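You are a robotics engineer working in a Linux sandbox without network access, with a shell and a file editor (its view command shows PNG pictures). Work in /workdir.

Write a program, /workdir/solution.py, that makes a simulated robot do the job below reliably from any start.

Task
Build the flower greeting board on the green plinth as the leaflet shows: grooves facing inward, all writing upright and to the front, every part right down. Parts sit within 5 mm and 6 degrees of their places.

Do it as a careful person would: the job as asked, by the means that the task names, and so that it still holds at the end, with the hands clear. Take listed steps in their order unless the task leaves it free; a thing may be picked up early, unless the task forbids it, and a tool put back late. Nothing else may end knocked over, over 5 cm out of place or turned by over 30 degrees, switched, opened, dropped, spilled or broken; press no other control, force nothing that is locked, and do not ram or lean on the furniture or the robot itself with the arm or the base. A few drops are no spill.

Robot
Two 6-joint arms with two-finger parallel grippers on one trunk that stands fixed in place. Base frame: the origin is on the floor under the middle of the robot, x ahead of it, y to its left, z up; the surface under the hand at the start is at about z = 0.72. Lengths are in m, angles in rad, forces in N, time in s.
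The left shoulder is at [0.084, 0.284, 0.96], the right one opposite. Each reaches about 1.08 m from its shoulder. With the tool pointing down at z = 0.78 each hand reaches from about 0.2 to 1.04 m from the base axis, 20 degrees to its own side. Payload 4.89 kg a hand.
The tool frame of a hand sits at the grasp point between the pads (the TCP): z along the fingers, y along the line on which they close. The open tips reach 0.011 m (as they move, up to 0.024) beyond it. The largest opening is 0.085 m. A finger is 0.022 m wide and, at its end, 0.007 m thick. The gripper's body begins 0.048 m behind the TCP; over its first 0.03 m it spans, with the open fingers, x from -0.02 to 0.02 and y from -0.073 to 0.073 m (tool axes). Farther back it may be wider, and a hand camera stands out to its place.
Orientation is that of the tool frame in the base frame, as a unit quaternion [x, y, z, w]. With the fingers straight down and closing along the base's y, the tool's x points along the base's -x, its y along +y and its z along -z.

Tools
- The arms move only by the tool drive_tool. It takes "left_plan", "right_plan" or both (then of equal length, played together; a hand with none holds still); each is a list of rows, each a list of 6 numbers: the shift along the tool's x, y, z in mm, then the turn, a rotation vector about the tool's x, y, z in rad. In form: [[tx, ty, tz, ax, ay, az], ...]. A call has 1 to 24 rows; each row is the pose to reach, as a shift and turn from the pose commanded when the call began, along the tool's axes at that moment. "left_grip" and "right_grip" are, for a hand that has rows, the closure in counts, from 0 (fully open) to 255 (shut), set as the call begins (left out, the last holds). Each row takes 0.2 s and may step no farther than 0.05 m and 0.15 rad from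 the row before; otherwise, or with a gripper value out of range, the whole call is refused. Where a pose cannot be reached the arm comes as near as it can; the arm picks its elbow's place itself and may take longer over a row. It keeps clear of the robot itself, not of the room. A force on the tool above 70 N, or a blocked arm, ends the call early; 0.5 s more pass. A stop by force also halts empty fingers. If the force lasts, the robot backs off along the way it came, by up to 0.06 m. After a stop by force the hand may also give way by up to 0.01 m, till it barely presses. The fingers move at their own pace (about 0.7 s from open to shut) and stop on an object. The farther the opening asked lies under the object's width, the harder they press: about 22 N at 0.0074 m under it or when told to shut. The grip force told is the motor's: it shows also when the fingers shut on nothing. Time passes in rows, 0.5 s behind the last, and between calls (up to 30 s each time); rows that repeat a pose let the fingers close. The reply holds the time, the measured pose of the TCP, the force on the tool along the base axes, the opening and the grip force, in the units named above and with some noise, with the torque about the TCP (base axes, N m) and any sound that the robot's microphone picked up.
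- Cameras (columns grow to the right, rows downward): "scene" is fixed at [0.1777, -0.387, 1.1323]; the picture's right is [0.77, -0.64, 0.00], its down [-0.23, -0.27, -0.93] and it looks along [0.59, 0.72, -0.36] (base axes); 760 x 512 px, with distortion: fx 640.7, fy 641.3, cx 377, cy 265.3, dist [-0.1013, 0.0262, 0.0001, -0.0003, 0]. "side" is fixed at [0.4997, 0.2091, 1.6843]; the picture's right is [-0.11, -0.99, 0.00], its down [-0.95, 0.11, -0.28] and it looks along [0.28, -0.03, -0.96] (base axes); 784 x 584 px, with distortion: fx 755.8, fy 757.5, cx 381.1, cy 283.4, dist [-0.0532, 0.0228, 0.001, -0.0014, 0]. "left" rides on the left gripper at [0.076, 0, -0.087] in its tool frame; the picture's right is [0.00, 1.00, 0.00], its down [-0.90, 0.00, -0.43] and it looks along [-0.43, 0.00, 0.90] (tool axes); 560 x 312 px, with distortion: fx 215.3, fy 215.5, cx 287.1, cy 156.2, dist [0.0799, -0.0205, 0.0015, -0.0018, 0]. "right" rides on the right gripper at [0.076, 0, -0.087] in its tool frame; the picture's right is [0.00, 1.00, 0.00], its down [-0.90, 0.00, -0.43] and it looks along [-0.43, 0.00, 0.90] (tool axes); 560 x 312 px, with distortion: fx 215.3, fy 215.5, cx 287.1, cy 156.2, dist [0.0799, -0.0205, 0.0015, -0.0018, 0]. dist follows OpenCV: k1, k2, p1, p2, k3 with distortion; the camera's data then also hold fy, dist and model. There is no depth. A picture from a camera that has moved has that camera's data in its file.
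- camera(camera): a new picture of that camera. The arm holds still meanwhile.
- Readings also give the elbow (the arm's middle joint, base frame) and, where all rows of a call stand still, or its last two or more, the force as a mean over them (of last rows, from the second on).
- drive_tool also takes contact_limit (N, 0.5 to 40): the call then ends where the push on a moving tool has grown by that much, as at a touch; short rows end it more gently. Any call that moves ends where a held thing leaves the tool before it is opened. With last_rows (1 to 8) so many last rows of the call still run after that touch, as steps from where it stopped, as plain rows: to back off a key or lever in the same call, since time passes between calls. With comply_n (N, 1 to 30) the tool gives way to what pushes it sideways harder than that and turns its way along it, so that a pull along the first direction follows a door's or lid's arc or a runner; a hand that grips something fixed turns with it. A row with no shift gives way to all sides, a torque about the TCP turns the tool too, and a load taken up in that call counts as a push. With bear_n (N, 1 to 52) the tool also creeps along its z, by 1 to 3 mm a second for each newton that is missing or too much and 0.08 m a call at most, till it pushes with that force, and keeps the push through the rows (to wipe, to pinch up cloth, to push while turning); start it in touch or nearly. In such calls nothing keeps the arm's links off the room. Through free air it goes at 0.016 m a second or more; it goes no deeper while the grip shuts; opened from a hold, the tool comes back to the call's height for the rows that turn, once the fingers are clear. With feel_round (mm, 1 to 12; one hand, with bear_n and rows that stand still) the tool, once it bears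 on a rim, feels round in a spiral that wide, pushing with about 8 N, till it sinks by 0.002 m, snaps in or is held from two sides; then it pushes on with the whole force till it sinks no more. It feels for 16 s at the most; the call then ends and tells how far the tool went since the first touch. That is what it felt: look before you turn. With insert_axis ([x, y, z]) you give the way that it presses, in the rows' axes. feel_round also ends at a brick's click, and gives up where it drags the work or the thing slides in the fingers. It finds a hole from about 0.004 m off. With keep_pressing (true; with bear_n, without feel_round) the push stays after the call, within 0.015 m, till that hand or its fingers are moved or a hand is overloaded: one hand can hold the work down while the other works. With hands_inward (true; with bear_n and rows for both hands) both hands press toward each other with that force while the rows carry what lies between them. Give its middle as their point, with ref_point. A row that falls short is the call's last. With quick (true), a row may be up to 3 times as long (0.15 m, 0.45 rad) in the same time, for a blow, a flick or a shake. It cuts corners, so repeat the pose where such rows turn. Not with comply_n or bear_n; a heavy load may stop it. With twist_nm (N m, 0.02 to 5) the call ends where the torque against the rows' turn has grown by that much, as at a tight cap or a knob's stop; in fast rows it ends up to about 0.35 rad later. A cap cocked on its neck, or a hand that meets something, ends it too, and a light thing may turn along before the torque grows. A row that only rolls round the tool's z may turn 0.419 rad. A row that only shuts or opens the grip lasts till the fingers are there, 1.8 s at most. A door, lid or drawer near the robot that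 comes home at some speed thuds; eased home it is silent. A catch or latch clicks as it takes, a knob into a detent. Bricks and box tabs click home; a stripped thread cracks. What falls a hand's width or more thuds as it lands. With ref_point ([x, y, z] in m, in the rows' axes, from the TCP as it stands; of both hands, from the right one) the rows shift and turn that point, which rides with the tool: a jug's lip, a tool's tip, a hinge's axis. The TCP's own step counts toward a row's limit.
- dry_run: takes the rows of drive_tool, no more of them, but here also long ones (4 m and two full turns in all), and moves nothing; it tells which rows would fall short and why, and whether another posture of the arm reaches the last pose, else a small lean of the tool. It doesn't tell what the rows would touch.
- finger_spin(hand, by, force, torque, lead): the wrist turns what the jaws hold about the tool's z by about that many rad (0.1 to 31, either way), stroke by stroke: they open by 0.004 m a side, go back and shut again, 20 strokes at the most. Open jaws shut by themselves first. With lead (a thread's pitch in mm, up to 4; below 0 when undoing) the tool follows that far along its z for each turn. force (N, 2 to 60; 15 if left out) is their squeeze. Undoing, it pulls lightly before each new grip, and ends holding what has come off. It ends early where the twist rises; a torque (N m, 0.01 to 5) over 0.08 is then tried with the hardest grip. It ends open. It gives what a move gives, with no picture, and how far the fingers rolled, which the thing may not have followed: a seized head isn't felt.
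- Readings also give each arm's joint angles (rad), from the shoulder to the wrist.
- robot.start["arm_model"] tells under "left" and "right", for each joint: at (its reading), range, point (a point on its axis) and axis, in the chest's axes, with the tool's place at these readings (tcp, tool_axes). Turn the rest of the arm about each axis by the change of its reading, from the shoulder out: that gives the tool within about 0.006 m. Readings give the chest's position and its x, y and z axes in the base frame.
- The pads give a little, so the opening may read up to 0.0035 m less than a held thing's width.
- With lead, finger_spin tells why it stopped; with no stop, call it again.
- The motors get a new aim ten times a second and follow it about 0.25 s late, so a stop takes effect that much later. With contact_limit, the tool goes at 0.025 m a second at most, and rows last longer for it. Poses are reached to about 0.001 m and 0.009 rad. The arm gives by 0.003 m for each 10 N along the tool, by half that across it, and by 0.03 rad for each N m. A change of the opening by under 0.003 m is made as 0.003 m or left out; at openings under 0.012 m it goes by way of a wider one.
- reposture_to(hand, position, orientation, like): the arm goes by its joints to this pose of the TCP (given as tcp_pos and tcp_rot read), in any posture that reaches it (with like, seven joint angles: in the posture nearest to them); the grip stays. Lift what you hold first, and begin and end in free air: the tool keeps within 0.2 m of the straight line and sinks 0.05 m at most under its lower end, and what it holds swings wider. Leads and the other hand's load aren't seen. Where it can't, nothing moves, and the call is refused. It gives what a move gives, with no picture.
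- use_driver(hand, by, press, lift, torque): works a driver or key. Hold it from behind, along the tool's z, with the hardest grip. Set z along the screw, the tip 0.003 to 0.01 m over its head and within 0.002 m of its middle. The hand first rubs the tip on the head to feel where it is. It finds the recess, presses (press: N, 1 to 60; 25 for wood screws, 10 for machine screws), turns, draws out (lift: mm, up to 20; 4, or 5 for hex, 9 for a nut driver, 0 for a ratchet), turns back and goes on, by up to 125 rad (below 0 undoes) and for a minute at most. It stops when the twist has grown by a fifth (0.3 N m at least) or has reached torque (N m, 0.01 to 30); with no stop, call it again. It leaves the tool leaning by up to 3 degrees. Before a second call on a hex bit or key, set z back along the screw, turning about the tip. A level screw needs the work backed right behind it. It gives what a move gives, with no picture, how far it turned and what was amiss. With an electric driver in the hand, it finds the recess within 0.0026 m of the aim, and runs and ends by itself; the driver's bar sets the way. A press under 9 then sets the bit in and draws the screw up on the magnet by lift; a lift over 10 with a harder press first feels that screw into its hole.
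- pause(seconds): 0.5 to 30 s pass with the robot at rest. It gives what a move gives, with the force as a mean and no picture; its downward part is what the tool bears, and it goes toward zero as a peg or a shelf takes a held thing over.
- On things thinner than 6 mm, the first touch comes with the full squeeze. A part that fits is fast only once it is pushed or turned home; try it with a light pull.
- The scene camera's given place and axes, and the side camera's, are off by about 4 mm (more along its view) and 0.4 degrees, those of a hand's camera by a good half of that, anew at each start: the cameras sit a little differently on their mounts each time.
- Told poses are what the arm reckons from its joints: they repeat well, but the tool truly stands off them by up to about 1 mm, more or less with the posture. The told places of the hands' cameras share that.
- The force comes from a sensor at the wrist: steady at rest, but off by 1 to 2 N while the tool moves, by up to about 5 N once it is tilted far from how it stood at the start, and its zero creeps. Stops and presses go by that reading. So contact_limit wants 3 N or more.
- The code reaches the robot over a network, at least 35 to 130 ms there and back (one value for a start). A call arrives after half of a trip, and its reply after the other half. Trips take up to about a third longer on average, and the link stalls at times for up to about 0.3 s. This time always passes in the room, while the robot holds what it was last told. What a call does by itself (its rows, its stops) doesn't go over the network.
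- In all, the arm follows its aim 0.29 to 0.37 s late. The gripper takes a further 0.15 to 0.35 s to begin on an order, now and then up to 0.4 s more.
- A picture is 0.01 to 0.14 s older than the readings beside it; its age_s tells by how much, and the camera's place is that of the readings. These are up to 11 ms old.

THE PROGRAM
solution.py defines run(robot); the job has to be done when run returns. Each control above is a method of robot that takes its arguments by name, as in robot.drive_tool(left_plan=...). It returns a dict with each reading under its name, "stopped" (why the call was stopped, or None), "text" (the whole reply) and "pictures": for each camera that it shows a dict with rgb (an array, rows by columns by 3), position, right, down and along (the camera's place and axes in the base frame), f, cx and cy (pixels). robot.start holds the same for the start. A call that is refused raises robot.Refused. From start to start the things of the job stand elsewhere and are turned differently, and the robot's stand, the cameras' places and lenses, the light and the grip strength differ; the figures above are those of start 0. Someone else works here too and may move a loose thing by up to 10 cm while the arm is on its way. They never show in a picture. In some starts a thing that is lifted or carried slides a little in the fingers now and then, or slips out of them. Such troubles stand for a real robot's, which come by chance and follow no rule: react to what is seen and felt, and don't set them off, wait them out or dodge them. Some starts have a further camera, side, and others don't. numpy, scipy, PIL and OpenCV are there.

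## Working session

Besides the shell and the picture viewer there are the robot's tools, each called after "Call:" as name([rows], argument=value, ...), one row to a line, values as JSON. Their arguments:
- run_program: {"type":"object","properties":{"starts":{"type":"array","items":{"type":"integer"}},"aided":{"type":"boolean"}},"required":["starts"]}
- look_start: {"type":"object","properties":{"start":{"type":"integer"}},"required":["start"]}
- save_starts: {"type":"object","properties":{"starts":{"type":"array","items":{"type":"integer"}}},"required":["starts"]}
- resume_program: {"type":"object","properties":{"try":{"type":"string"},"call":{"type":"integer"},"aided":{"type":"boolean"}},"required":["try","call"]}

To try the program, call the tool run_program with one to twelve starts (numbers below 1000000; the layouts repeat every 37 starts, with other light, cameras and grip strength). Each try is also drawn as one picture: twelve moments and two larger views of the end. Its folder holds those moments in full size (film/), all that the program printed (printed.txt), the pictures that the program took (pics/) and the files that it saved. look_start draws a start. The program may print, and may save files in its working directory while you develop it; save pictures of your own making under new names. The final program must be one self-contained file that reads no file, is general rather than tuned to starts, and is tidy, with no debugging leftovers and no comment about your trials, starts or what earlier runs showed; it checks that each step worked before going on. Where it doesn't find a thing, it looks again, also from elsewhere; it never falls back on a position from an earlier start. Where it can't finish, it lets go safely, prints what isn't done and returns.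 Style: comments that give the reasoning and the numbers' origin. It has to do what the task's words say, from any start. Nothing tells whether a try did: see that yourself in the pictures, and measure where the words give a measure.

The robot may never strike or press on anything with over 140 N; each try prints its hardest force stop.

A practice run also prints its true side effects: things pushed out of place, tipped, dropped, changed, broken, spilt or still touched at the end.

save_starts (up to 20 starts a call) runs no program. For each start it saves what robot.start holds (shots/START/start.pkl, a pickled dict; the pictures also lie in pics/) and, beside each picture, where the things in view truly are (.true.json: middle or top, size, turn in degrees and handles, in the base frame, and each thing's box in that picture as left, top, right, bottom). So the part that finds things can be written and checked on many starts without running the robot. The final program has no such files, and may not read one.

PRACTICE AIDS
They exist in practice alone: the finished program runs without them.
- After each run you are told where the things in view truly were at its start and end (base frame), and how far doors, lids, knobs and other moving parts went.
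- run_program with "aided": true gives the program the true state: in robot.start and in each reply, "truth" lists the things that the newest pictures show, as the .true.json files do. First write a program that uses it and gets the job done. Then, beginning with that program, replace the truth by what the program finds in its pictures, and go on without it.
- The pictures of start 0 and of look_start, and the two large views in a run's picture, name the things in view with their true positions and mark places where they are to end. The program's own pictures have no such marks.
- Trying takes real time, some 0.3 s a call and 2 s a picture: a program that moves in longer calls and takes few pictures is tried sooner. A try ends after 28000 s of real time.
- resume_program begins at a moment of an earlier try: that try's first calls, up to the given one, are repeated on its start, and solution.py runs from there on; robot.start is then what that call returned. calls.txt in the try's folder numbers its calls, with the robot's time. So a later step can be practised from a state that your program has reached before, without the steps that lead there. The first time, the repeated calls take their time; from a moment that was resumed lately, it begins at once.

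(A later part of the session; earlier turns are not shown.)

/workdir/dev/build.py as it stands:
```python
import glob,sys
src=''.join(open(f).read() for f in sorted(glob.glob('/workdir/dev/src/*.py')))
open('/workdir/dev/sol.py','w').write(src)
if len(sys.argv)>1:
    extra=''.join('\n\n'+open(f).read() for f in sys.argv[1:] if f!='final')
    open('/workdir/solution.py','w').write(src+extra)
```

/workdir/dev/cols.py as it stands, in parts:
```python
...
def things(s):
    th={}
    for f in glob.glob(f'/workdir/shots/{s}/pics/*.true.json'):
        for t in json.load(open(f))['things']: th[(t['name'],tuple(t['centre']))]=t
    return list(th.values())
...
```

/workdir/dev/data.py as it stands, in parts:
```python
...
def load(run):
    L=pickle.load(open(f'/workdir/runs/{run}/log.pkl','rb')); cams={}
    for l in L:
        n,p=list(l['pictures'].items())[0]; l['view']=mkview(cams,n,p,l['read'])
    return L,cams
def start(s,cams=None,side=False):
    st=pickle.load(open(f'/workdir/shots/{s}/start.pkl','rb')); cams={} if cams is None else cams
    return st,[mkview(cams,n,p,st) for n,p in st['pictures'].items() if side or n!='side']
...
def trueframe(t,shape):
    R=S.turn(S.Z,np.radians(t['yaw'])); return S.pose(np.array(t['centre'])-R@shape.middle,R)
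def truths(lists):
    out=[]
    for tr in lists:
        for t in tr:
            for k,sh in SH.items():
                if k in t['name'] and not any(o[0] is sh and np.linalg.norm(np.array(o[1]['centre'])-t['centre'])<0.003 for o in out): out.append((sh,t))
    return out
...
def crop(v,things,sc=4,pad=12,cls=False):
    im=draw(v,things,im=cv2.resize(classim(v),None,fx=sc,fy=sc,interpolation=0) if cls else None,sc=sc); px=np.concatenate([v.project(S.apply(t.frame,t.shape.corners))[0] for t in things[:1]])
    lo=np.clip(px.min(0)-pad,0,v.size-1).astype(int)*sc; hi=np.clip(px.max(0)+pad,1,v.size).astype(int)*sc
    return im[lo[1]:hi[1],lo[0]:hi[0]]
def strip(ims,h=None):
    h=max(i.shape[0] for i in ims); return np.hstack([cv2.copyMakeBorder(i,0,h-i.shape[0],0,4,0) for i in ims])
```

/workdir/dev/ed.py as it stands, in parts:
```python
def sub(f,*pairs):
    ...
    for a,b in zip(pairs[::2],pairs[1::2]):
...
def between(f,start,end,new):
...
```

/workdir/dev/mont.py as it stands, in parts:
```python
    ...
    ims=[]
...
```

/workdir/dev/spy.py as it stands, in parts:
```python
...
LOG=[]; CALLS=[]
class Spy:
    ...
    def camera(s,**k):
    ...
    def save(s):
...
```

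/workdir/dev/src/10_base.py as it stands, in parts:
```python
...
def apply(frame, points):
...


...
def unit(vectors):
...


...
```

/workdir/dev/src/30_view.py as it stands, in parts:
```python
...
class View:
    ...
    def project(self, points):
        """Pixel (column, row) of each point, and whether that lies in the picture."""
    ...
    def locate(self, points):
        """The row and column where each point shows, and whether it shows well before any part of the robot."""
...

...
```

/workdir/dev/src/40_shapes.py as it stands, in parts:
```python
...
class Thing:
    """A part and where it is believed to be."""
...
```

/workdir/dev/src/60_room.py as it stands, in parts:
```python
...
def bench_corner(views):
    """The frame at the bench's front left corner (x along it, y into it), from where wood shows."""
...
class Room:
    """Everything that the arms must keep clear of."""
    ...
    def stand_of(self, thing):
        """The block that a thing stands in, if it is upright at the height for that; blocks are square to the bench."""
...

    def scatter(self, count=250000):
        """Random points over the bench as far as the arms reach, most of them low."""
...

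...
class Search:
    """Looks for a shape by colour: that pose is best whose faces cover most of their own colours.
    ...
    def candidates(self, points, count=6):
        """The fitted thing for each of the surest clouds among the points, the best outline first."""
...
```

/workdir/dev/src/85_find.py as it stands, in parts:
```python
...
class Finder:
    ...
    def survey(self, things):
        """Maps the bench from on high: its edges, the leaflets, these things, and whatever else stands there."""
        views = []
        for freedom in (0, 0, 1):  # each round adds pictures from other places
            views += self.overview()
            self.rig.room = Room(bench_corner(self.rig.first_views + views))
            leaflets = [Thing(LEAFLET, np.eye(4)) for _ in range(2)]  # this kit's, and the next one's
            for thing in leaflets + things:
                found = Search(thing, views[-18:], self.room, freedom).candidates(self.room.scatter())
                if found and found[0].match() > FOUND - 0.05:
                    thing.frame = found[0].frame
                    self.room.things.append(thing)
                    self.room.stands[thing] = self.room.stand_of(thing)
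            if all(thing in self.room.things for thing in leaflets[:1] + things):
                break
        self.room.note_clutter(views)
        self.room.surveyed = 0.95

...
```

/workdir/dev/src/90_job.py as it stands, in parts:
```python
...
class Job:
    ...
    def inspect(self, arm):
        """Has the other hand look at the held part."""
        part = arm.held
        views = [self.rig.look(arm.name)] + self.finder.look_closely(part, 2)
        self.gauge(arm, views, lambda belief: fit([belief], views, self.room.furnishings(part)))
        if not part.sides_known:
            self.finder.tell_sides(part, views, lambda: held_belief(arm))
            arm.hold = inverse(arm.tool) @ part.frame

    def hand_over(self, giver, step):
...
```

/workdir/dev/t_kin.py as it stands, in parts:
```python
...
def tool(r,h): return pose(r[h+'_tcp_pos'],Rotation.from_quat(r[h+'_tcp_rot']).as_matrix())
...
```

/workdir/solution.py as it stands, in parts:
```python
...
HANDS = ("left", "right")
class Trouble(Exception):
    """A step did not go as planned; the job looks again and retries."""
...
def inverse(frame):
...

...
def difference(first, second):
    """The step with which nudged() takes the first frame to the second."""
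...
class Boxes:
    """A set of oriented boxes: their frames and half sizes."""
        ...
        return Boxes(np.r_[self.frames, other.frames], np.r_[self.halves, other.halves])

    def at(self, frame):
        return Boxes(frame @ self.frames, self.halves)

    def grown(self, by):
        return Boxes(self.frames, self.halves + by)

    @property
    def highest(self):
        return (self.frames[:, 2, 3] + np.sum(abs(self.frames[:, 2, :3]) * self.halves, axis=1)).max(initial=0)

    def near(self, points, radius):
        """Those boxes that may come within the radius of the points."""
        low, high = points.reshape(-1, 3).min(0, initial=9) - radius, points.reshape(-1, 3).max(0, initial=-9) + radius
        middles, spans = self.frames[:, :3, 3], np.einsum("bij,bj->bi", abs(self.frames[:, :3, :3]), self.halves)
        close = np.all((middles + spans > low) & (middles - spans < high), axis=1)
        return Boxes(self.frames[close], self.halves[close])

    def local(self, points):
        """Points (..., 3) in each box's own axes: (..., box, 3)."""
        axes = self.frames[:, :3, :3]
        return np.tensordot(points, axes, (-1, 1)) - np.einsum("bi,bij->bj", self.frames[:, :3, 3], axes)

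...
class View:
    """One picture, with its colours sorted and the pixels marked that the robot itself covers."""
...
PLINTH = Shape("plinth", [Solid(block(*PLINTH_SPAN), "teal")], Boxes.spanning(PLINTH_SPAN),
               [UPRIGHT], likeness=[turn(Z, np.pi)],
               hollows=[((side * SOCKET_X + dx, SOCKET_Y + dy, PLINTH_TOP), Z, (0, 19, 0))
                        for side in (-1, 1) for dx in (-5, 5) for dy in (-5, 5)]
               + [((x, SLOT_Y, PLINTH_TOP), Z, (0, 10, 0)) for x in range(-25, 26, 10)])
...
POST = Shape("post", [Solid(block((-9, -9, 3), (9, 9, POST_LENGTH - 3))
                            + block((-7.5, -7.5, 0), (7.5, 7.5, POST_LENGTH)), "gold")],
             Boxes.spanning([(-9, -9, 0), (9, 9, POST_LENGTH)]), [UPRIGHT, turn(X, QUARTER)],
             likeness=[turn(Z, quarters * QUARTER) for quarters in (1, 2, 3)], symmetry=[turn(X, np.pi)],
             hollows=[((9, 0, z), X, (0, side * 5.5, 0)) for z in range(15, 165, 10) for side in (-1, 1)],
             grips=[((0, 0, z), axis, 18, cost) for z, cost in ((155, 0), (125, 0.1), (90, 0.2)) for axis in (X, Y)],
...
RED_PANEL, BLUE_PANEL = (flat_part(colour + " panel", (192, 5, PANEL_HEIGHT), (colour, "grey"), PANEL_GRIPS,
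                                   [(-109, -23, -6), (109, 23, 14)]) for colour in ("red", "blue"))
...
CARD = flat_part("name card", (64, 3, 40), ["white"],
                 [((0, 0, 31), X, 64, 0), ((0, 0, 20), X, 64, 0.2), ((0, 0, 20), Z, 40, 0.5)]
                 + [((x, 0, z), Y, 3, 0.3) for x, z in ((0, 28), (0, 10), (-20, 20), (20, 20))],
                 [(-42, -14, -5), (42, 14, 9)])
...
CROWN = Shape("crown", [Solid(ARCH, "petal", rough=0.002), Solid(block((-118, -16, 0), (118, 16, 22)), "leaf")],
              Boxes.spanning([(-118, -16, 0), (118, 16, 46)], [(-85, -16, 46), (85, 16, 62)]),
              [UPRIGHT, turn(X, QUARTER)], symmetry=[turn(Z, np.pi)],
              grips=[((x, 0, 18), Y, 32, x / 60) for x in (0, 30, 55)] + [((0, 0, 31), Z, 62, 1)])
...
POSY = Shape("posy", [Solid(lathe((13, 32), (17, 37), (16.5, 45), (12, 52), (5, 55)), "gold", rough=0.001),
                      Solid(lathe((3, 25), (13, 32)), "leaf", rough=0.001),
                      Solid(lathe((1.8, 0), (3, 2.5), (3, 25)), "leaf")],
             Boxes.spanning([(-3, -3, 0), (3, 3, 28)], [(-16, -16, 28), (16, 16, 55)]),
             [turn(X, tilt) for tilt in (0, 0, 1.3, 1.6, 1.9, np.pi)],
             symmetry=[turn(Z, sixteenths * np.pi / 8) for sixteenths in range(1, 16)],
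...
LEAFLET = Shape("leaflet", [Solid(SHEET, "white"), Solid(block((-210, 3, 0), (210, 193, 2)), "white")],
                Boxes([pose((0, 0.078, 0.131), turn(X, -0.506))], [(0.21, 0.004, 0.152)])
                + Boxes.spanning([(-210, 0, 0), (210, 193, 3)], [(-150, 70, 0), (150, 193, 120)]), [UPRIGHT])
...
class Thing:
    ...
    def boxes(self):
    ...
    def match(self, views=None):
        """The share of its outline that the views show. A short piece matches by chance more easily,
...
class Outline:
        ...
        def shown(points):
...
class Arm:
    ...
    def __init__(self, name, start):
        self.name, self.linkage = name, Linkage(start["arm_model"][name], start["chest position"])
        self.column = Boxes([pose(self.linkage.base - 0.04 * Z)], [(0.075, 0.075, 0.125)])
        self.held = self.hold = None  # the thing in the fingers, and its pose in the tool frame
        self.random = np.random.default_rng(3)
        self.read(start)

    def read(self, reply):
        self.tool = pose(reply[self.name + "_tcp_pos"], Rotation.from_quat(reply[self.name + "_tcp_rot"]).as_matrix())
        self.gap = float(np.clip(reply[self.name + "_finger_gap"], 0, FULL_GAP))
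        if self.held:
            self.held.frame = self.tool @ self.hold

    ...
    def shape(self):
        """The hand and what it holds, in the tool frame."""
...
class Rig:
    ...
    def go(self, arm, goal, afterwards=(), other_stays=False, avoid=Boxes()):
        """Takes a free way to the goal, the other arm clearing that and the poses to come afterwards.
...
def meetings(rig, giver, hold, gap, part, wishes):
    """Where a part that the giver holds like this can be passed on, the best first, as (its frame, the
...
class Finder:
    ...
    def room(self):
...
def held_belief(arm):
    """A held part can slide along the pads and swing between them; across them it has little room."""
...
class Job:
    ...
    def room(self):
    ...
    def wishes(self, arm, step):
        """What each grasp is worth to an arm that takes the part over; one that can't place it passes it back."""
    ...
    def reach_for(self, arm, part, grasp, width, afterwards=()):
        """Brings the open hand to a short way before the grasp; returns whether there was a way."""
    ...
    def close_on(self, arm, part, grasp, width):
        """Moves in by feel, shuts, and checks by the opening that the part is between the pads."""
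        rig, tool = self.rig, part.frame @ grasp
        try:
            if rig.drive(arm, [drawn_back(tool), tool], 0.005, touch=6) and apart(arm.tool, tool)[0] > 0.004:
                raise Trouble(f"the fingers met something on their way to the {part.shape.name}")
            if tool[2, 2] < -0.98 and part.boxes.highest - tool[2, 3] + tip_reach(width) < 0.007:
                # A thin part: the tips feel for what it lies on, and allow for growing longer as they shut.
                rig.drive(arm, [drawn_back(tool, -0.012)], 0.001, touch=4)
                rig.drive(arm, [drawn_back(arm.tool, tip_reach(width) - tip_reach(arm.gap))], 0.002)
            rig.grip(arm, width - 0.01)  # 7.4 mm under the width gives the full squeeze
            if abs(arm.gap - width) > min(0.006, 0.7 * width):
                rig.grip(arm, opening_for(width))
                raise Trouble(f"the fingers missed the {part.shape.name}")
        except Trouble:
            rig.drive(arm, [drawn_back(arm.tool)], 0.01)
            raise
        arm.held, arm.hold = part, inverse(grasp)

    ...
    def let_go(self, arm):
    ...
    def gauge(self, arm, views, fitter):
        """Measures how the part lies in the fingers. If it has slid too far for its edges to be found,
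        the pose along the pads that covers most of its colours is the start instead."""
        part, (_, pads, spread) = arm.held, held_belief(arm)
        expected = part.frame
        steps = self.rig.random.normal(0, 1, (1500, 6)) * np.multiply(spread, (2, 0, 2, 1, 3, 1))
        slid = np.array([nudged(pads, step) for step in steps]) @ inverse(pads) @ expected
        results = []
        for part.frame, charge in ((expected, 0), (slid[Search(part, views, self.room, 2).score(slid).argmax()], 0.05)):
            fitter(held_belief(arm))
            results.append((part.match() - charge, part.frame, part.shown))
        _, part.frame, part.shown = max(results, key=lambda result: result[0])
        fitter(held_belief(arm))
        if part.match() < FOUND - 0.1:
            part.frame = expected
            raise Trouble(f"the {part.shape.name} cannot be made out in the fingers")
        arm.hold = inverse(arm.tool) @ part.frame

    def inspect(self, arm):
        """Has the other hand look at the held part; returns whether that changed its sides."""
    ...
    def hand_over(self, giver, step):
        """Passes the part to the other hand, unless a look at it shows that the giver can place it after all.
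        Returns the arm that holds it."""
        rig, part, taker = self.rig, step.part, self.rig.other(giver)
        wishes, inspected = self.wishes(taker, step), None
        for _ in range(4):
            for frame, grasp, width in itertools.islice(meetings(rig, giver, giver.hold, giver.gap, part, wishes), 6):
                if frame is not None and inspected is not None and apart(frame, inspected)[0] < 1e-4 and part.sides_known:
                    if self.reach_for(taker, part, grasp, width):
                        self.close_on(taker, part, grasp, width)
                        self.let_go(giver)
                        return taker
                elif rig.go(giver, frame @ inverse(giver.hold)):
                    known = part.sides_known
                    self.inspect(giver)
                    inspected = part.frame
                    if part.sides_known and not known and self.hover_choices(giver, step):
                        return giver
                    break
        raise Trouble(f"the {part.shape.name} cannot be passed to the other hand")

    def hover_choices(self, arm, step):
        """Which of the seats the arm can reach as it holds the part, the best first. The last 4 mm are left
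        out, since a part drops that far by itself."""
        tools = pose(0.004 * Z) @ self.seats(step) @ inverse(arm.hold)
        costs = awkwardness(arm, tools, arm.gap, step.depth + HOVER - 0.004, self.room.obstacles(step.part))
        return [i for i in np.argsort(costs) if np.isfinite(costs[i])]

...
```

```bash
cd /workdir/dev; cat ed.py; cat data.py; cat sh.py; cat t_plan.py; cat fake.py
```

```text
def sub(f,*pairs):
    p='/workdir/dev/src/'+f+'.py' if '/' not in f else f; s=open(p).read()
    for a,b in zip(pairs[::2],pairs[1::2]):
        assert s.count(a)==1,(f,s.count(a),a[:70]); s=s.replace(a,b)
    open(p,'w').write(s)
def between(f,start,end,new):
    p='/workdir/dev/src/'+f+'.py'; s=open(p).read(); a=s.index(start); b=s.index(end,a+1) if end else len(s)
    open(p,'w').write(s[:a]+new+s[b:])
import sys,pickle,glob,json; sys.path.insert(0,'/workdir/dev')
import numpy as np, cv2
import sol as S
from mont import mont
from scipy.spatial.transform import Rotation as Rot
def toolof(read,h): return S.pose(read[h+'_tcp_pos'],Rot.from_quat(read[h+'_tcp_rot']).as_matrix())
def mkview(cams,name,pic,read):
    b=S.Boxes()
    for h in S.HANDS:
        g=read[h+'_finger_gap']
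        b+=(S.finger_boxes(g) if h==name else S.hand_boxes(g)).grown(0.002).at(toolof(read,h))
    if name not in cams: cams[name]=S.Camera(name)
    return S.View(cams[name],pic,b)
def load(run):
    L=pickle.load(open(f'/workdir/runs/{run}/log.pkl','rb')); cams={}
    for l in L:
        n,p=list(l['pictures'].items())[0]; l['view']=mkview(cams,n,p,l['read'])
    return L,cams
def start(s,cams=None,side=False):
    st=pickle.load(open(f'/workdir/shots/{s}/start.pkl','rb')); cams={} if cams is None else cams
    return st,[mkview(cams,n,p,st) for n,p in st['pictures'].items() if side or n!='side']
PAL=np.array([(120,140,0),(0,200,60),(0,215,255),(0,0,255),(255,60,0),(255,255,255),(110,110,110),(30,60,90),(255,0,255)],float)
def bgr(v): return np.clip(v.rgb[...,::-1]*150,0,255).astype(np.uint8)
def classim(v):
    c=v.colours.copy(); c[...,8]*=0.9; im=(PAL[c.argmax(-1)]*c.max(-1)[...,None]).astype(np.uint8); im[~v.clear]//=3; im[~v.clear,0]+=40; return im
SH={'plinth':S.PLINTH,'red lett':S.RED_PANEL,'blue lett':S.BLUE_PANEL,'post':S.POST,'crown':S.CROWN,'posy':S.POSY,'card':S.CARD}
def trueframe(t,shape):
    R=S.turn(S.Z,np.radians(t['yaw'])); return S.pose(np.array(t['centre'])-R@shape.middle,R)
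def truths(lists):
    out=[]
    for tr in lists:
        for t in tr:
            for k,sh in SH.items():
                if k in t['name'] and not any(o[0] is sh and np.linalg.norm(np.array(o[1]['centre'])-t['centre'])<0.003 for o in out): out.append((sh,t))
    return out
def draw(v,things,im=None,sc=1,col=None):
    im=cv2.resize(bgr(v),None,fx=sc,fy=sc,interpolation=cv2.INTER_CUBIC) if im is None else im
    for t in things:
        o=S.Outline(t,v,sum((u.boxes for u in things if u is not t),S.Boxes()),3); m,s=o.misses(0.9)
        for p,q in zip(o.pixels,s): cv2.circle(im,tuple(int(x) for x in ((p+.5)*sc-.5)*16),12,col or((0,255,0) if q>0.15 else (0,0,255)),-1,16,4)
    return im
def err(thing,t):
    d=(thing.middle-t['centre'])*1000; R=thing.frame[:3,:3]; yaw=(np.degrees(np.arctan2(R[1,0],R[0,0]))-t['yaw']+45)%90-45
    return np.round(np.r_[d,yaw,np.degrees(np.arccos(min(1,R[2,2])))],1)
def load0(run):
    L=pickle.load(open(f'/workdir/runs/{run}/log.pkl','rb')); cams={'left':S.Camera('left')}; cams['left'].error=pickle.load(open('/workdir/dev/cal0.pkl','rb')); cams['left'].information*=30
    for l in L:
        n,p=list(l['pictures'].items())[0]
        r=l.get('read') or dict(left_tcp_pos=l['cmd'][0],left_tcp_rot=Rot.from_matrix(l['cmd'][1]).as_quat(),left_finger_gap=.085,right_tcp_pos=[0,-1,2],right_tcp_rot=[0,1,0,0],right_finger_gap=.085)
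        l['view']=mkview(cams,n,p,r)
    return L,cams
def rectv(v,F,xs,ys,z=0):
    X,Y=np.meshgrid(xs,ys); P=S.apply(F,np.stack([X,Y,0*X+z],-1)); uv,ok=v.project(P); uv=uv.astype(np.float32)
    return cv2.remap(bgr(v),uv[...,0],uv[...,1],cv2.INTER_CUBIC)
def wire(v,boxes,im,sc,col=(0,255,255)):
    import itertools
    for f,h in zip(boxes.frames,boxes.halves):
        for ax in range(3):
            for a,b in itertools.product((-1,1),repeat=2):
                p=np.zeros((12,3)); p[:,ax]=np.linspace(-1,1,12); p[:,(ax+1)%3]=a; p[:,(ax+2)%3]=b
                uv,ok=v.project(S.apply(f,p*h))
                for i in range(11):
                    if ok[i] and ok[i+1]: cv2.line(im,tuple(int(x) for x in((uv[i]+.5)*sc-.5)*16),tuple(int(x) for x in((uv[i+1]+.5)*sc-.5)*16),col,1,16,4)
    return im
def tilted(t,shape):
    return trueframe(t,shape)
def crop(v,things,sc=4,pad=12,cls=False):
    im=draw(v,things,im=cv2.resize(classim(v),None,fx=sc,fy=sc,interpolation=0) if cls else None,sc=sc); px=np.concatenate([v.project(S.apply(t.frame,t.shape.corners))[0] for t in things[:1]])
    lo=np.clip(px.min(0)-pad,0,v.size-1).astype(int)*sc; hi=np.clip(px.max(0)+pad,1,v.size).astype(int)*sc
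    return im[lo[1]:hi[1],lo[0]:hi[0]]
def strip(ims,h=None):
    h=max(i.shape[0] for i in ims); return np.hstack([cv2.copyMakeBorder(i,0,h-i.shape[0],0,4,0) for i in ims])
# sh.py RUN cols scale call call ... : pictures by call number (nearest at or before)
import sys,pickle,cv2,numpy as np
from mont import mont
L=pickle.load(open(f'/workdir/runs/{sys.argv[1]}/log.pkl','rb')); ims=[]
for a in sys.argv[4:]:
    lo,hi=(map(int,a.split('-')) if '-' in a else (int(a),int(a)))
    for l in L:
        if lo<=l['call']<=hi:
            n,p=list(l['pictures'].items())[0]; im=p['rgb'][...,::-1].copy(); sc=float(sys.argv[3])
            if n in('scene','side'): im=cv2.resize(im,(int(312*im.shape[1]/im.shape[0]),312),interpolation=cv2.INTER_AREA); im=cv2.copyMakeBorder(im,0,0,0,560-im.shape[1],0)
            im=cv2.resize(im,None,fx=sc,fy=sc); cv2.putText(im,f"{l['call']} {n}",(3,14),0,0.5,(0,255,255),1); ims.append(im)
mont(ims,int(sys.argv[2]),'/workdir/v.png')
from fake import *
from cols import things
import time
np.set_printoptions(suppress=True,linewidth=170,precision=2)
def setup(s):
    job=S.Job(Fake(s)); T=truths([things(s)] if isinstance(things(s),list) else [list(things(s).values())])
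    red=[t for sh,t in T if sh is S.RED_PANEL][0]
    B=S.pose([*red['centre'][:2],0.72],S.turn(S.Z,np.radians(red['yaw'])))@S.pose((-.135,-.068,0))
    room=job.rig.room=S.Room(B); room.surveyed=0.95
    for x in (0.26,0.96): room.things.append(S.Thing(S.LEAFLET,B@S.pose((x-.01,0.335,0))))
    room.clutter=S.Boxes.spanning([(730,60,0),(950,250,100)]).at(B)
    for th in [job.plinth]+[st.part for st in job.steps]:
        m=[x for x in T if x[0] is th.shape]
        if not m: print(s,'no truth',th.shape.name); continue
        T.pop([x is m[0] for x in T].index(True)); th.frame=trueframe(m[0][1],th.shape); th.sides_known=True; room.things.append(th); room.stands[th]=room.stand_of(th)
    return job
if __name__=='__main__':
  for s in map(int,sys.argv[1:]):
    job=setup(s); out=[]; t0=time.time()
    for st in job.steps:
        if st.part in job.room.things:
            lift=S.lift_for(st.part,job.room); c=next(job.pick_choices(st,lift),None)
            if c is None: out.append('NONE')
            else:
                arm,g,w=c; arm.hold=S.inverse(g); arm.gap=w; hc=job.hover_choices(arm,st); arm.gap=.085
                t1=np.degrees(np.arccos(-(st.part.frame@g)[2,2].clip(-1,1)))
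                out.append('%s%d%s'%(arm.name[0],round(t1),'' if hc else 'PASS'))
        else: job.room.things.append(st.part); out.append('-')
        st.part.frame=job.plinth.frame@st.seat
    print(s,' '.join(out),'%.0fs'%(time.time()-t0),flush=True)
from data import *
class Fake:
    """kinematic stand-in: follows rows, returns start pictures"""
    class Refused(Exception): pass
    def __init__(s,n):
        s.start=pickle.load(open(f'/workdir/shots/{n}/start.pkl','rb')); s.r={k:v for k,v in s.start.items() if k!='pictures'}; s.r['stopped']=None; s.rows=0
    def drive_tool(s,**k):
        for h in S.HANDS:
            if h+'_plan' in k:
                rows=np.array(k[h+'_plan'])*[.001,.001,.001,1,1,1]; assert len(rows)<=24; T=toolof(s.r,h); prev=T; s.rows+=len(rows)
                for r in rows:
                    n=S.nudged(T,r); d,a=S.apart(prev,n); assert d<=.05 and a<=.15,(d,a); prev=n
                s.r[h+'_tcp_pos']=list(prev[:3,3]); s.r[h+'_tcp_rot']=list(Rot.from_matrix(prev[:3,:3]).as_quat())
                if h+'_grip' in k: s.r[h+'_finger_gap']=.085*(1-k[h+'_grip']/255)
        return dict(s.r)
    def camera(s,camera):
        p=dict(s.start['pictures'][camera])
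        if camera in S.HANDS:
            T=toolof(s.r,camera); M=S.inverse(toolof(s.start,camera))
            p['position']=S.apply(T@M,p['position'])
            for k in('right','down','along'): p[k]=(T@M)[:3,:3]@p[k]
        return {'pictures':{camera:p}}
```

```bash
cd /workdir/dev; cat > /tmp/e.py <<'EOF'
import sys; sys.path.insert(0,'/workdir/dev')
from ed import *
sub('70_arm',
'''        self.held = self.hold = None  # the thing in the fingers, and its pose in the tool frame
''','''        self.held = None  # the thing in the fingers
''',
'''    def read(self, reply):
        self.tool =''','''    @property
    def hold(self):
        """The held thing's pose in the tool frame."""
        return inverse(self.tool) @ self.held.frame if self.held else None

    def read(self, reply):
        hold = self.hold
        self.tool =''',
'self.held.frame = self.tool @ self.hold','self.held.frame = self.tool @ hold')
sub('90_job',
'arm.held, arm.hold = part, inverse(grasp)','arm.held, part.frame = part, arm.tool @ inverse(grasp)',
'''            raise Trouble(f"the {part.shape.name} cannot be made out in the fingers")
        arm.hold = inverse(arm.tool) @ part.frame
''','''            raise Trouble(f"the {part.shape.name} cannot be made out in the fingers")
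''',
'''lambda: held_belief(arm))
            arm.hold = inverse(arm.tool) @ part.frame
''','''lambda: held_belief(arm))
''')
between('90_job','        wishes, inspected = self','    def hover_choices','''        wishes = self.wishes(taker, step)

        def options():
            return itertools.islice(meetings(rig, giver, giver.hold, giver.gap, part, wishes), 6)

        for _ in range(3):
            if not any(rig.go(giver, frame @ inverse(giver.hold)) for frame, _, _ in options()):
                break
            self.inspect(giver)
            if not part.sides_known:
                continue
            if self.hover_choices(giver, step):
                return giver
            for frame, grasp, width in options():
                if np.allclose(frame, part.frame) and self.reach_for(taker, part, grasp, width):
                    self.close_on(taker, part, grasp, width)
                    self.let_go(giver)
                    return taker
        raise Trouble(f"the {part.shape.name} cannot be passed to the other hand")

''')
sub('/workdir/dev/data.py',"im[~v.clear]//=3; im[~v.clear,0]+=40","m=v.robot_ranges<8; im[m]//=3; im[m,0]+=40")
sub('/workdir/dev/t_plan.py',"arm.hold=S.inverse(g); arm.gap=w; hc=job.hover_choices(arm,st); arm.gap=.085","t0_=arm.tool; arm.tool=st.part.frame@g; arm.held=st.part; arm.gap=w; hc=job.hover_choices(arm,st); arm.gap=.085; arm.held=None; arm.tool=t0_")
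EOF
python /tmp/e.py
cat > x_debug.py <<'EOF'
import traceback,io,os
_run=run; DBG=[]; SPY=[None]; JOB=[None]; SNAPS=[]; _mod=Job.__module__
def NOW(): return len(CALLS)+len(LOG)
def D(*a):
    DBG.append('%4d %4.0fs '%(NOW(),SPY[0].last.get('time_s',0))+' '.join(str(x) for x in a))
    with open('debug.txt','a') as f: f.write(DBG[-1]+'\n')
def _r(x,k=1000,n=1): return '['+' '.join('%.*f'%(n,v*k) for v in np.ravel(x))+']'
_SH=[PLINTH,POST,RED_PANEL,BLUE_PANEL,CARD,CROWN,POSY,LEAFLET]
class _P(pickle.Pickler):
    def persistent_id(s,o):
        if isinstance(o,View): return ('view',o.src)
        if isinstance(o,Shape): return ('shape',o.name)
        if isinstance(o,Spy): return ('robot',0)
        if isinstance(o,type) and o.__module__==_mod: return ('class',o.__name__)
def snap(name,*a):
    if JOB[0] is None: return
    f=io.BytesIO(); _P(f).dump((JOB[0],[x for x in a if not callable(x)],{sh.name:sh.marks for sh in _SH})); SNAPS.append((NOW(),name,f.getvalue()))
VIEWS=[]
_vi=View.__init__
def _vinit(s,camera,picture,boxes):
    _vi(s,camera,picture,boxes); s.src=len(VIEWS)
    VIEWS.append((camera.name,len(LOG)-1,boxes.frames,boxes.halves,camera.gain.copy()))
View.__init__=_vinit
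def terr(thing):
    key={'plinth':'plinth','red panel':'red lett','blue panel':'blue lett','post':'post','crown':'crown','posy':'posy','name card':'card'}.get(thing.shape.name)
    for l in LOG[::-1][:4]:
        T=[t for t in l.get('truth',[]) if key and key in t['name']]
        if T:
            t=min(T,key=lambda t:np.linalg.norm(thing.middle-t['centre'])); R=thing.frame[:3,:3]
            yaw=(np.degrees(np.arctan2(R[1,0],R[0,0]))-t['yaw']+180)%360-180
            return 'err%s yaw %.1f tilt %.1f/%s'%(_r(thing.middle-t['centre']),yaw,np.degrees(np.arccos(np.clip(R[2,2],-1,1))),t.get('tilt',''))
    return 'at'+_r(thing.middle,1000,0)+' tilt %.1f'%np.degrees(np.arccos(np.clip(thing.frame[2,2],-1,1)))
def per(t): return ' '.join('%s%d/%d'%(v.camera.name[:2],a,b) for v,(a,b) in t.shown.items() if b>0)
def wrapm(cls,name,after,before=None,sn=False):
    f=getattr(cls,name)
    def g(s,*a,**k):
        if sn: snap(name,*a)
        c=before(s,*a) if before else None
        try: r=f(s,*a,**k)
        except Trouble as t:
            if not hasattr(t,'told'): t.told=1; D(' !',name,t)
            raise
        after(s,r,c,*a,**k); return r
    setattr(cls,name,g)
def _tag(t): SPY[0].tag=t
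_no=lambda *a,**k:None
wrapm(Job,'__init__',lambda s,*a:JOB.__setitem__(0,s))
wrapm(Finder,'survey',lambda s,r,c,things:D('survey',[(t.shape.name[:4],round(t.match(),2)) for t in s.room.things],len(s.room.clutter.frames),'cpu %.0f'%time.process_time()),lambda s,*a:_tag('bench'))
wrapm(Finder,'overview',lambda s,r,c,*a:(snap('overview',r),D(' overview',len(r))))
wrapm(Finder,'recognise',lambda s,r,c,t,v:D(' recognise',t.shape.name,r,'%.2f'%t.match(),per(t),terr(t)),sn=True)
wrapm(Finder,'find',lambda s,r,c,t,**k:D(' found',t.shape.name,t.sides_known,len(r),terr(t)),lambda s,t,*a:_tag('find '+t.shape.name))
wrapm(Job,'calibrate',lambda s,r,c:D('calibrated',[(n,_r(c.error)) for n,c in s.rig.cameras.items() if n in HANDS],'%.2f'%s.plinth.match(),terr(s.plinth)),sn=True)
wrapm(Job,'attempt',lambda s,r,c,st:D('DONE',st.name,terr(st.part),'cpu %.0f'%time.process_time()),lambda s,st:D('STEP',st.name),sn=True)
wrapm(Job,'close_on',lambda s,r,c,arm,part,g,w:D(' closed',arm.name,'gap %.1f'%(arm.gap*1e3),'tcp',_r(g[:3,3],1000,0),'z',_r(g[:3,2],1,2),'look',per(part)[-9:],terr(part)),lambda s,*a:_tag('held'),sn=True)
wrapm(Job,'gauge',lambda s,r,c,arm,v,f:D(' gauge','%.2f'%arm.held.match(),per(arm.held),'slid',_r(difference(c,arm.hold),1000,0),terr(arm.held),'| pl %.2f'%s.plinth.match()),lambda s,arm,*a:arm.hold,sn=True)
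wrapm(Job,'hand_over',lambda s,r,c,g,st:D(' handed',g.name,'->',r.name),sn=True)
wrapm(Job,'set_down',lambda s,r,c,g:D(' set down'),sn=True)
wrapm(Job,'pick',_no,sn=True); wrapm(Job,'set_in',_no,sn=True); wrapm(Job,'withdraw',_no,sn=True)
wrapm(Finder,'tell_sides',_no,sn=True); wrapm(Finder,'read_print',_no,sn=True)
def _sits(s,r,c,st,v):
    p=PROBE[0]; D(' sits',r,'%.2f'%p.match(),per(p),_r(difference(s.plinth.frame@st.seat,PROBE[1])),SC[0])
PROBE=[None,None]; SC=[None]; INS=[0]
def _fwb(s,r,c,b,st,v): PROBE[:]=b[0],b[0].frame
wrapm(Job,'fit_with_board',_fwb); wrapm(Job,'sits',_sits,lambda s,*a:SC.__setitem__(0,None),sn=True)
_ts=side_scores
def side_scores(t,v,b):
    r=_ts(t,v,b); SC[0]=_r(r,1,2)
    if t is not PROBE[0]: D('  sides',t.shape.name,SC[0])
    return r
def _drv(s,r,c,arm,poses,*a,**k):
    if k.get('touch') and r: D('  felt',k['touch'],'short',_r(arm.tool[:3,3]-poses[-1][:3,3]),'F',SPY[0].last[arm.name+'_force'])
wrapm(Rig,'drive',_drv)
def run(robot):
    DBG.clear(); SNAPS.clear(); VIEWS.clear(); JOB[0]=None; SPY[0]=spy=Spy(robot,side=True)
    try: _run(spy)
    except Exception: print(traceback.format_exc()[-900:]); D(traceback.format_exc())
    D('END cpu %.0f'%time.process_time()); snap('end'); spy.save(); pickle.dump((SNAPS,VIEWS,spy.start),open('snaps.pkl','wb'))
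EOF
cat > snap.py <<'EOF'
"""Run(name).at(call,what) -> job,args : the program's state at a moment of a try"""
import io
from data import *
np.set_printoptions(suppress=True,linewidth=170,precision=2)
class Run:
    def __init__(s,name):
        s.dir=glob.glob(f'/workdir/runs/{name}*')[0] if '_' in name else glob.glob(f'/workdir/runs/{name}_*')[0]
        s.L=pickle.load(open(s.dir+'/log.pkl','rb')); s.snaps,s.views,s.start=pickle.load(open(s.dir+'/snaps.pkl','rb'))
    def list(s,what=None): return [(c,n) for c,n,_ in s.snaps if what in(None,n)]
    def truth(s,v): return s.L[s.views[v.src][1]].get('truth',[]) if s.views[v.src][1]>=0 else []
    def at(s,call,what):
        blob=[b for c,n,b in s.snaps if n==what and c<=call][-1]; made={}; run=s
        class U(pickle.Unpickler):
            def persistent_load(u,pid):
                k,x=pid
                if k=='class': return getattr(S,x)
                if k=='shape': return [v for v in vars(S).values() if isinstance(v,S.Shape) and v.name==x][0]
                if k=='robot': return None
                if x not in made: made[x]=object.__new__(LazyView); made[x].src=x
                return made[x]
        job,args,marks=U(io.BytesIO(blob)).load()
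        for v in vars(S).values():
            if isinstance(v,S.Shape): v.marks=marks[v.name]
        for v in made.values(): v.__dict__['_mk']=(s,job.rig.cameras); v.camera=job.rig.cameras[s.views[v.src][0]]
        return job,args
class LazyView(S.View):
    def __getattr__(v,a):
        if a.startswith('_') or '_mk' not in v.__dict__: raise AttributeError(a)
        run,cams=v.__dict__.pop('_mk'); name,i,f,h,gain=run.views[v.src]
        pic=run.start['pictures'][name] if i<0 else run.L[i]['pictures'][name]; cam=cams[name]; keep=cam.gain,cam.wood_pixels,cam.error
        cam.gain,cam.wood_pixels=gain,1e9; S.View.__init__(v,cam,pic,S.Boxes(f,h)); cam.gain,cam.wood_pixels,_=keep
        v.call=0 if i<0 else run.L[i]['call']
        return getattr(v,a)
def show(ims,cols=None,width=1500):
    rows=[]; cur=[]
    for im in ims:
        if im.size==0: continue
        if cur and sum(i.shape[1]+4 for i in cur)+im.shape[1]>width: rows.append(strip(cur)); cur=[]
        cur.append(im)
    rows.append(strip(cur)); w=max(r.shape[1] for r in rows)
    cv2.imwrite('/workdir/v.png',np.vstack([cv2.copyMakeBorder(r,0,4,0,w-r.shape[1],0) for r in rows]))
EOF
cd /workdir; python dev/build.py dev/spy.py dev/x_debug.py; python -c "import ast;ast.parse(open('solution.py').read())"; cd dev; timeout 300 python t_plan.py 0 8
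```

```text
0 l0 l0 l15 l0 l0 r30 r30 l30 4s
8 l0 l0 l15 l0 l0 l30 NONE l30 3s
```

Call:
run_program(starts=[1,2], aided=true)

```text
start 1: the program ran to its end; ended at 123 s after 51 calls; force stops 0; side effects: none; picture: runs/011_start1/film.png
truly, at the start (base frame, m): green plinth middle [0.833, 0.124, 0.734], turned -92.0 degrees; red lettered panel middle [0.668, 0.355, 0.759], turned -90.0 degrees; blue lettered panel middle [0.732, 0.355, 0.759], turned -90.0 degrees; gold grooved post middle [0.785, -0.065, 0.812], turned -180.0 degrees; yellow posy middle [0.856, -0.063, 0.748], turned -177.0 degrees; gold grooved post middle [0.785, -0.145, 0.812], turned -180.0 degrees; yellow posy middle [0.963, -0.087, 0.748], turned 89.0 degrees; pink flower crown middle [0.697, 0.096, 0.751], turned -105.0 degrees; white name card middle [0.67, -0.105, 0.745], turned -90.0 degrees; narrow pink petal cup middle [0.745, -0.242, 0.749], turned -90.0 degrees; sleeve with two leaves middle [0.745, -0.325, 0.747], turned -90.0 degrees; flower board leaflet middle [1.018, 0.24, 0.853], turned -88.0 degrees; stem with a brass nut middle [0.827, -0.242, 0.772], turned -90.0 degrees; wide red petal cup middle [0.827, -0.33, 0.747], turned -90.0 degrees; pale green calyx middle [0.745, -0.412, 0.738], turned -90.0 degrees; cream light bud middle [0.827, -0.41, 0.752], turned -90.0 degrees
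truly, at the end (base frame, m): green plinth middle [0.833, 0.124, 0.734], turned -92.0 degrees; red lettered panel middle [0.668, 0.355, 0.759], turned -90.0 degrees; blue lettered panel middle [0.732, 0.355, 0.759], turned -90.0 degrees; gold grooved post middle [0.785, -0.065, 0.812], turned -180.0 degrees; yellow posy middle [0.856, -0.063, 0.748], turned -177.0 degrees; gold grooved post middle [0.785, -0.145, 0.812], turned -180.0 degrees; yellow posy middle [0.963, -0.087, 0.748], turned 89.0 degrees; pink flower crown middle [0.697, 0.096, 0.751], turned -105.0 degrees; white name card middle [0.67, -0.105, 0.745], turned -90.0 degrees; narrow pink petal cup middle [0.745, -0.242, 0.749], turned -90.0 degrees; sleeve with two leaves middle [0.745, -0.325, 0.747], turned -90.0 degrees; wide red petal cup middle [0.827, -0.33, 0.747], turned -90.0 degrees; cream light bud middle [0.827, -0.41, 0.752], turned -90.0 degrees; stem with a brass nut middle [0.827, -0.242, 0.772], turned -90.0 degrees; pale green calyx middle [0.745, -0.412, 0.738], turned -90.0 degrees; white battery with a red end middle [0.67, -0.495, 0.733], turned -90.0 degrees
~~~~~^^
  File "solution.py", line 1826, in build
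    self.persist(self.finder.survey, [self.plinth, *parts], tries=3)
    ~~~~~~~~~~~~^^^^^^^^^^^^^^^^^^^^^^^^^^^^^^^^^^^^^^^^^^^^^^^^^^^^
  File "solution.py", line 1817, in persist
    return action(*arguments)
  File "solution.py", line 1912, in g
    after(s,r,c,*a,**k); return r
    ~~~~~^^^^^^^^^^^^^^
  File "solution.py", line 1917, in <lambda>
    wrapm(Finder,'survey',lambda s,r,c,things:D('survey',[(t.shape.name[:4],round(t.match(),2)) for t in s.room.things],len(s.room.clutter.frames),'cpu %.0f'%time.process_time()),lambda s,*a:_tag('bench'))
                                                                                  ~~~~~~~^^
  File "solution.py", line 562, in match
    found, due = np.sum([self.shown[view] for view in views or self.shown], axis=0)
    ^^^^^^^^^^
TypeError: cannot unpack non-iterable numpy.float64 object

start 2: the program ran to its end; ended at 45 s after 25 calls; force stops 0; side effects: none; picture: runs/011_start2/film.png
truly, at the start (base frame, m): green plinth middle [0.814, 0.177, 0.734], turned -88.0 degrees; red lettered panel middle [0.618, 0.355, 0.759], turned -90.0 degrees; blue lettered panel middle [0.682, 0.355, 0.759], turned -90.0 degrees; gold grooved post middle [0.735, -0.065, 0.812], turned -180.0 degrees; yellow posy middle [0.832, -0.145, 0.748], turned 97.0 degrees; gold grooved post middle [0.735, -0.145, 0.812], turned -180.0 degrees; yellow posy middle [0.791, -0.029, 0.748], turned 90.0 degrees; pink flower crown middle [0.664, 0.085, 0.751], turned -102.0 degrees; white name card middle [0.62, -0.105, 0.745], turned -90.0 degrees; narrow pink petal cup middle [0.695, -0.242, 0.749], turned -90.0 degrees; sleeve with two leaves middle [0.695, -0.325, 0.747], turned -90.0 degrees; flower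 board leaflet middle [0.989, 0.27, 0.853], turned -88.0 degrees; stem with a brass nut middle [0.777, -0.242, 0.772], turned -90.0 degrees; wide red petal cup middle [0.777, -0.33, 0.747], turned -90.0 degrees; pale green calyx middle [0.695, -0.412, 0.738], turned -90.0 degrees
truly, at the end (base frame, m): green plinth middle [0.814, 0.177, 0.734], turned -88.0 degrees; red lettered panel middle [0.618, 0.355, 0.759], turned -90.0 degrees; blue lettered panel middle [0.682, 0.355, 0.759], turned -90.0 degrees; gold grooved post middle [0.735, -0.065, 0.812], turned -180.0 degrees; yellow posy middle [0.832, -0.145, 0.748], turned 97.0 degrees; gold grooved post middle [0.735, -0.145, 0.812], turned -180.0 degrees; yellow posy middle [0.791, -0.029, 0.748], turned 90.0 degrees; pink flower crown middle [0.664, 0.085, 0.751], turned -102.0 degrees; white name card middle [0.62, -0.105, 0.745], turned -90.0 degrees; wide red petal cup middle [0.777, -0.33, 0.747], turned -90.0 degrees; sleeve with two leaves middle [0.695, -0.325, 0.747], turned -90.0 degrees; stem with a brass nut middle [0.777, -0.242, 0.772], turned -90.0 degrees; narrow pink petal cup middle [0.695, -0.242, 0.749], turned -90.0 degrees; cream light bud middle [0.777, -0.41, 0.752], turned -90.0 degrees; pale green calyx middle [0.695, -0.412, 0.738], turned -90.0 degrees; rose lamp leaflet middle [0.984, -0.46, 0.853], turned -90.0 degrees
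~~~~~^^
  File "solution.py", line 1826, in build
    self.persist(self.finder.survey, [self.plinth, *parts], tries=3)
    ~~~~~~~~~~~~^^^^^^^^^^^^^^^^^^^^^^^^^^^^^^^^^^^^^^^^^^^^^^^^^^^^
  File "solution.py", line 1817, in persist
    return action(*arguments)
  File "solution.py", line 1912, in g
    after(s,r,c,*a,**k); return r
    ~~~~~^^^^^^^^^^^^^^
  File "solution.py", line 1917, in <lambda>
    wrapm(Finder,'survey',lambda s,r,c,things:D('survey',[(t.shape.name[:4],round(t.match(),2)) for t in s.room.things],len(s.room.clutter.frames),'cpu %.0f'%time.process_time()),lambda s,*a:_tag('bench'))
                                                                                  ~~~~~~~^^
  File "solution.py", line 562, in match
    found, due = np.sum([self.shown[view] for view in views or self.shown], axis=0)
    ^^^^^^^^^^
TypeError: cannot unpack non-iterable numpy.float64 object
```

```bash
cd /workdir/dev; python - <<'EOF'
from ed import *
sub('85_find',"thing.frame = found[0].frame\n","thing.frame, thing.shown = found[0].frame, found[0].shown\n")
EOF
cat ../runs/011_start1/debug.txt | head -5;  cat ../runs/011_start2/debug.txt | head -3; ls -la ../runs/011_start1 ../runs/011_start2 | grep -E "pkl|debug|runs"
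cat > t_survey.py <<'EOF'
from snap import *
import time
R=Run(sys.argv[1]); n=int(sys.argv[2]) if len(sys.argv)>2 else 0
c=R.list('overview')[n][0]; job,(views,)=R.at(c,'overview')
rig=job.rig; room=rig.room=S.Room(S.bench_corner(rig.first_views+views))
T=truths([R.truth(v) for v in views])
parts=sorted((s.part for s in job.steps),key=lambda p:-p.shape.length)
for th in [S.Thing(S.LEAFLET,np.eye(4)) for _ in range(2)]+[job.plinth]+parts:
    t0=time.process_time(); f=S.Search(th,views,room,0).candidates(room.scatter())
    def e(x):
        tt=[t for sh,t in T if sh is x.shape]
        return round(1000*min(np.linalg.norm(x.middle-t['centre']) for t in tt)) if tt else np.round(S.apply(S.inverse(room.bench),x.middle),2)
    print(th.shape.name,'%.0fs'%(time.process_time()-t0),[(round(float(x.match()),2),e(x)) for x in f[:3]])
    if f and f[0].match()>0.4: th.frame=f[0].frame; room.things.append(th); room.stands[th]=room.stand_of(th)
EOF
python build.py; python t_survey.py 011_start1
```

```text
  27   54s  overview 12
  51  123s  overview 12
  51  123s Traceback (most recent call last):
  File "solution.py", line 1944, in run
    try: _run(spy)
  25   44s  overview 12
  25   44s Traceback (most recent call last):
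  File "solution.py", line 1944, in run
../runs/011_start1:
-rw-r--r--  1 agent agent    72627 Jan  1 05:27 calls.pkl
-rw-r--r--  1 agent agent     1160 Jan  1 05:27 debug.txt
-rw-r--r--  1 agent agent 12697988 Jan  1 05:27 log.pkl
-rw-r--r--  1 agent agent  3826631 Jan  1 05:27 snaps.pkl
../runs/011_start2:
-rw-r--r--  1 agent agent   35230 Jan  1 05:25 calls.pkl
-rw-r--r--  1 agent agent    1135 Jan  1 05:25 debug.txt
-rw-r--r--  1 agent agent 6347643 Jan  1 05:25 log.pkl
-rw-r--r--  1 agent agent 3734178 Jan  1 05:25 snaps.pkl
leaflet 7s [(0.93, array([0.25, 0.41, 0.13])), (0.93, array([0.25, 0.41, 0.13])), (0.93, array([0.25, 0.41, 0.13]))]
leaflet 7s [(0.87, array([0.95, 0.43, 0.13])), (0.21, array([0.95, 0.44, 0.13])), (0.15, array([ 0.94, -0.06,  0.13]))]
plinth 6s [(0.84, 1), (0.83, 1), (0.83, 1)]
crown 7s [(0.68, 3), (0.23, 281), (0.18, 872)]
red panel 7s [(0.82, 3), (0.19, 935), (0.18, 1040)]
blue panel 6s [(0.87, 2), (0.15, 927), (0.14, 567)]
post 6s [(0.69, 1), (0.61, 1), (0.59, 3)]
post 6s [(0.6, 6), (0.59, 6), (0.12, 100)]
name card 7s [(0.3, 434), (0.29, 434), (0.17, 456)]
posy 6s [(0.64, 2), (0.58, 1), (0.25, 177)]
posy 6s [(0.58, 1), (0.25, 179), (0.19, 327)]
```

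```bash
cd /workdir/dev; cat > /tmp/a.py <<'EOF'
import sys; sys.path.insert(0,'/workdir/dev')
from snap import *
R=Run('011_start1'); c=R.list('overview')[0][0]; job,(views,)=R.at(c,'overview')
T=truths([R.truth(v) for v in views]); t=[t for sh,t in T if sh is S.CARD][0]
th=S.Thing(S.CARD,trueframe(t,S.CARD)); ims=[]
for v in views:
    if v.project(th.middle)[1]:
        ims+=[crop(v,[th],3,10),crop(v,[th],3,10,cls=True)]
show(ims,width=1300)
EOF
python /tmp/a.py
```

```text
(no output)
```

View /workdir/v.png

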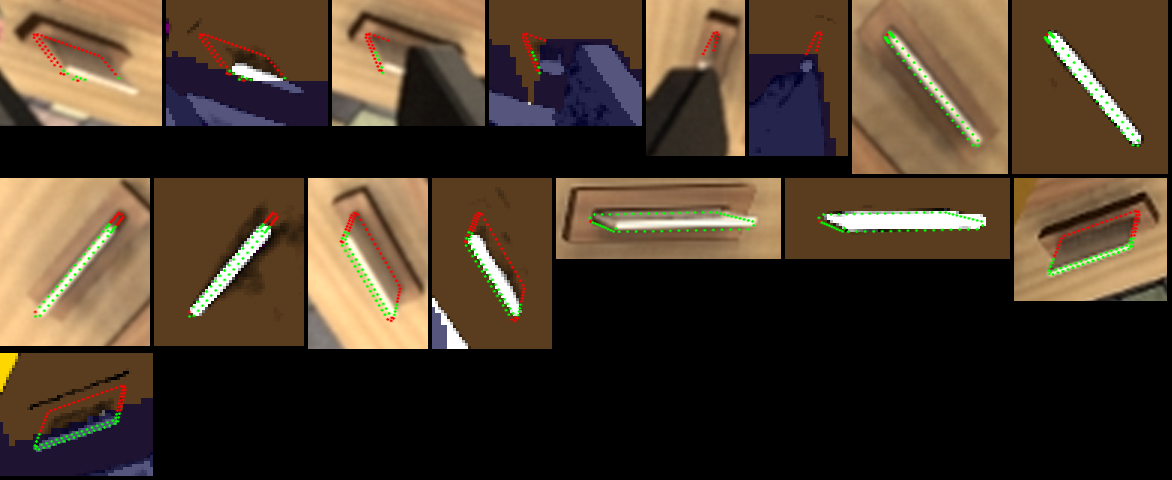

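```bash
cd /workdir/dev; cat > /tmp/a.py <<'EOF'
import sys; sys.path.insert(0,'/workdir/dev')
from snap import *
import os
def st(v,P):
    r,c,ok=v.locate(P)
    if ok.mean()<.9: return None
    x=cv2.GaussianBlur(v.rgb,(0,0),.6)[r,c]+.04
    return np.median(np.c_[np.log(x[:,0]/x[:,1]),np.log(x[:,1]/x[:,2]),x[:,1]],0)
for run in sorted(glob.glob('/workdir/runs/008_*')+glob.glob('/workdir/runs/01[01]_*')):
    if not os.path.exists(run+'/log.pkl'): continue
    L,cams=load(os.path.basename(run)); T=truths([l.get('truth',[]) for l in L[:12]]); tt=[t for sh,t in T if sh is S.CARD]
    if not tt: continue
    F=trueframe(tt[0],S.CARD); out=[]
    for l in L[:40]:
        v=l['view']; e=S.unit(S.apply(S.inverse(F),v.frame[:3,3])-[0,0,.025]); s=np.sign(e[1])
        if abs(e[1])<.3 or v.camera.name not in S.HANDS: continue
        a=st(v,S.apply(F,[(x,s*.0015,z) for x in np.linspace(-.022,.022,9) for z in(.02,.025,.03)]))
        if a is not None: out.append('%s%.1f:%.2f,%.2f,%.2f'%('b' if s>0 else 'f',abs(e[1]),*a))
    print(os.path.basename(run)[4:],' '.join(out[:6]))
EOF
python /tmp/a.py
```

```text
Still running in the background as job /tmp/bash_jobs.1000/053c7cad7bdc (pid 4582).
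```

```bash
cd /workdir/dev; cat /tmp/bash_jobs.1000/053c7cad7bdc/stdout; sed -i 's/^def load(run):/def load(run,n=40):/; s/log.pkl.,.rb.)); cams={}$/log.pkl'"'"','"'"'rb'"'"'))[:n]; cams={}/' data.py; grep -n -A2 "^def load(" data.py; sed -i 's/load(os.path.basename(run))/load(os.path.basename(run),24)/' /tmp/a.py; sed -i "s#glob.glob('/workdir/runs/008_\*')+glob.glob('/workdir/runs/01\[01\]_\*')#glob.glob('/workdir/runs/011_*')#" /tmp/a.py; timeout 200 python /tmp/a.py; du -sh ../runs; df -h /workdir | tail -1
```

```text
14:def load(run,n=40):
15-    L=pickle.load(open(f'/workdir/runs/{run}/log.pkl','rb'))[:n]; cams={}
16-    for l in L:
start1 b0.4:0.16,0.21,0.98 b0.4:0.14,0.20,1.01 b0.5:0.19,0.24,0.62 b0.5:0.18,0.22,0.56 f0.8:0.09,0.12,1.50
start2 b0.4:0.18,0.22,0.73 f0.8:0.10,0.12,1.28 f0.8:0.11,0.13,1.05 b0.5:0.17,0.22,0.73 f0.8:0.10,0.12,1.13 b0.4:0.18,0.22,0.65
706M	../runs
/dev/vda        252G  2.4G   79G   3% /
```

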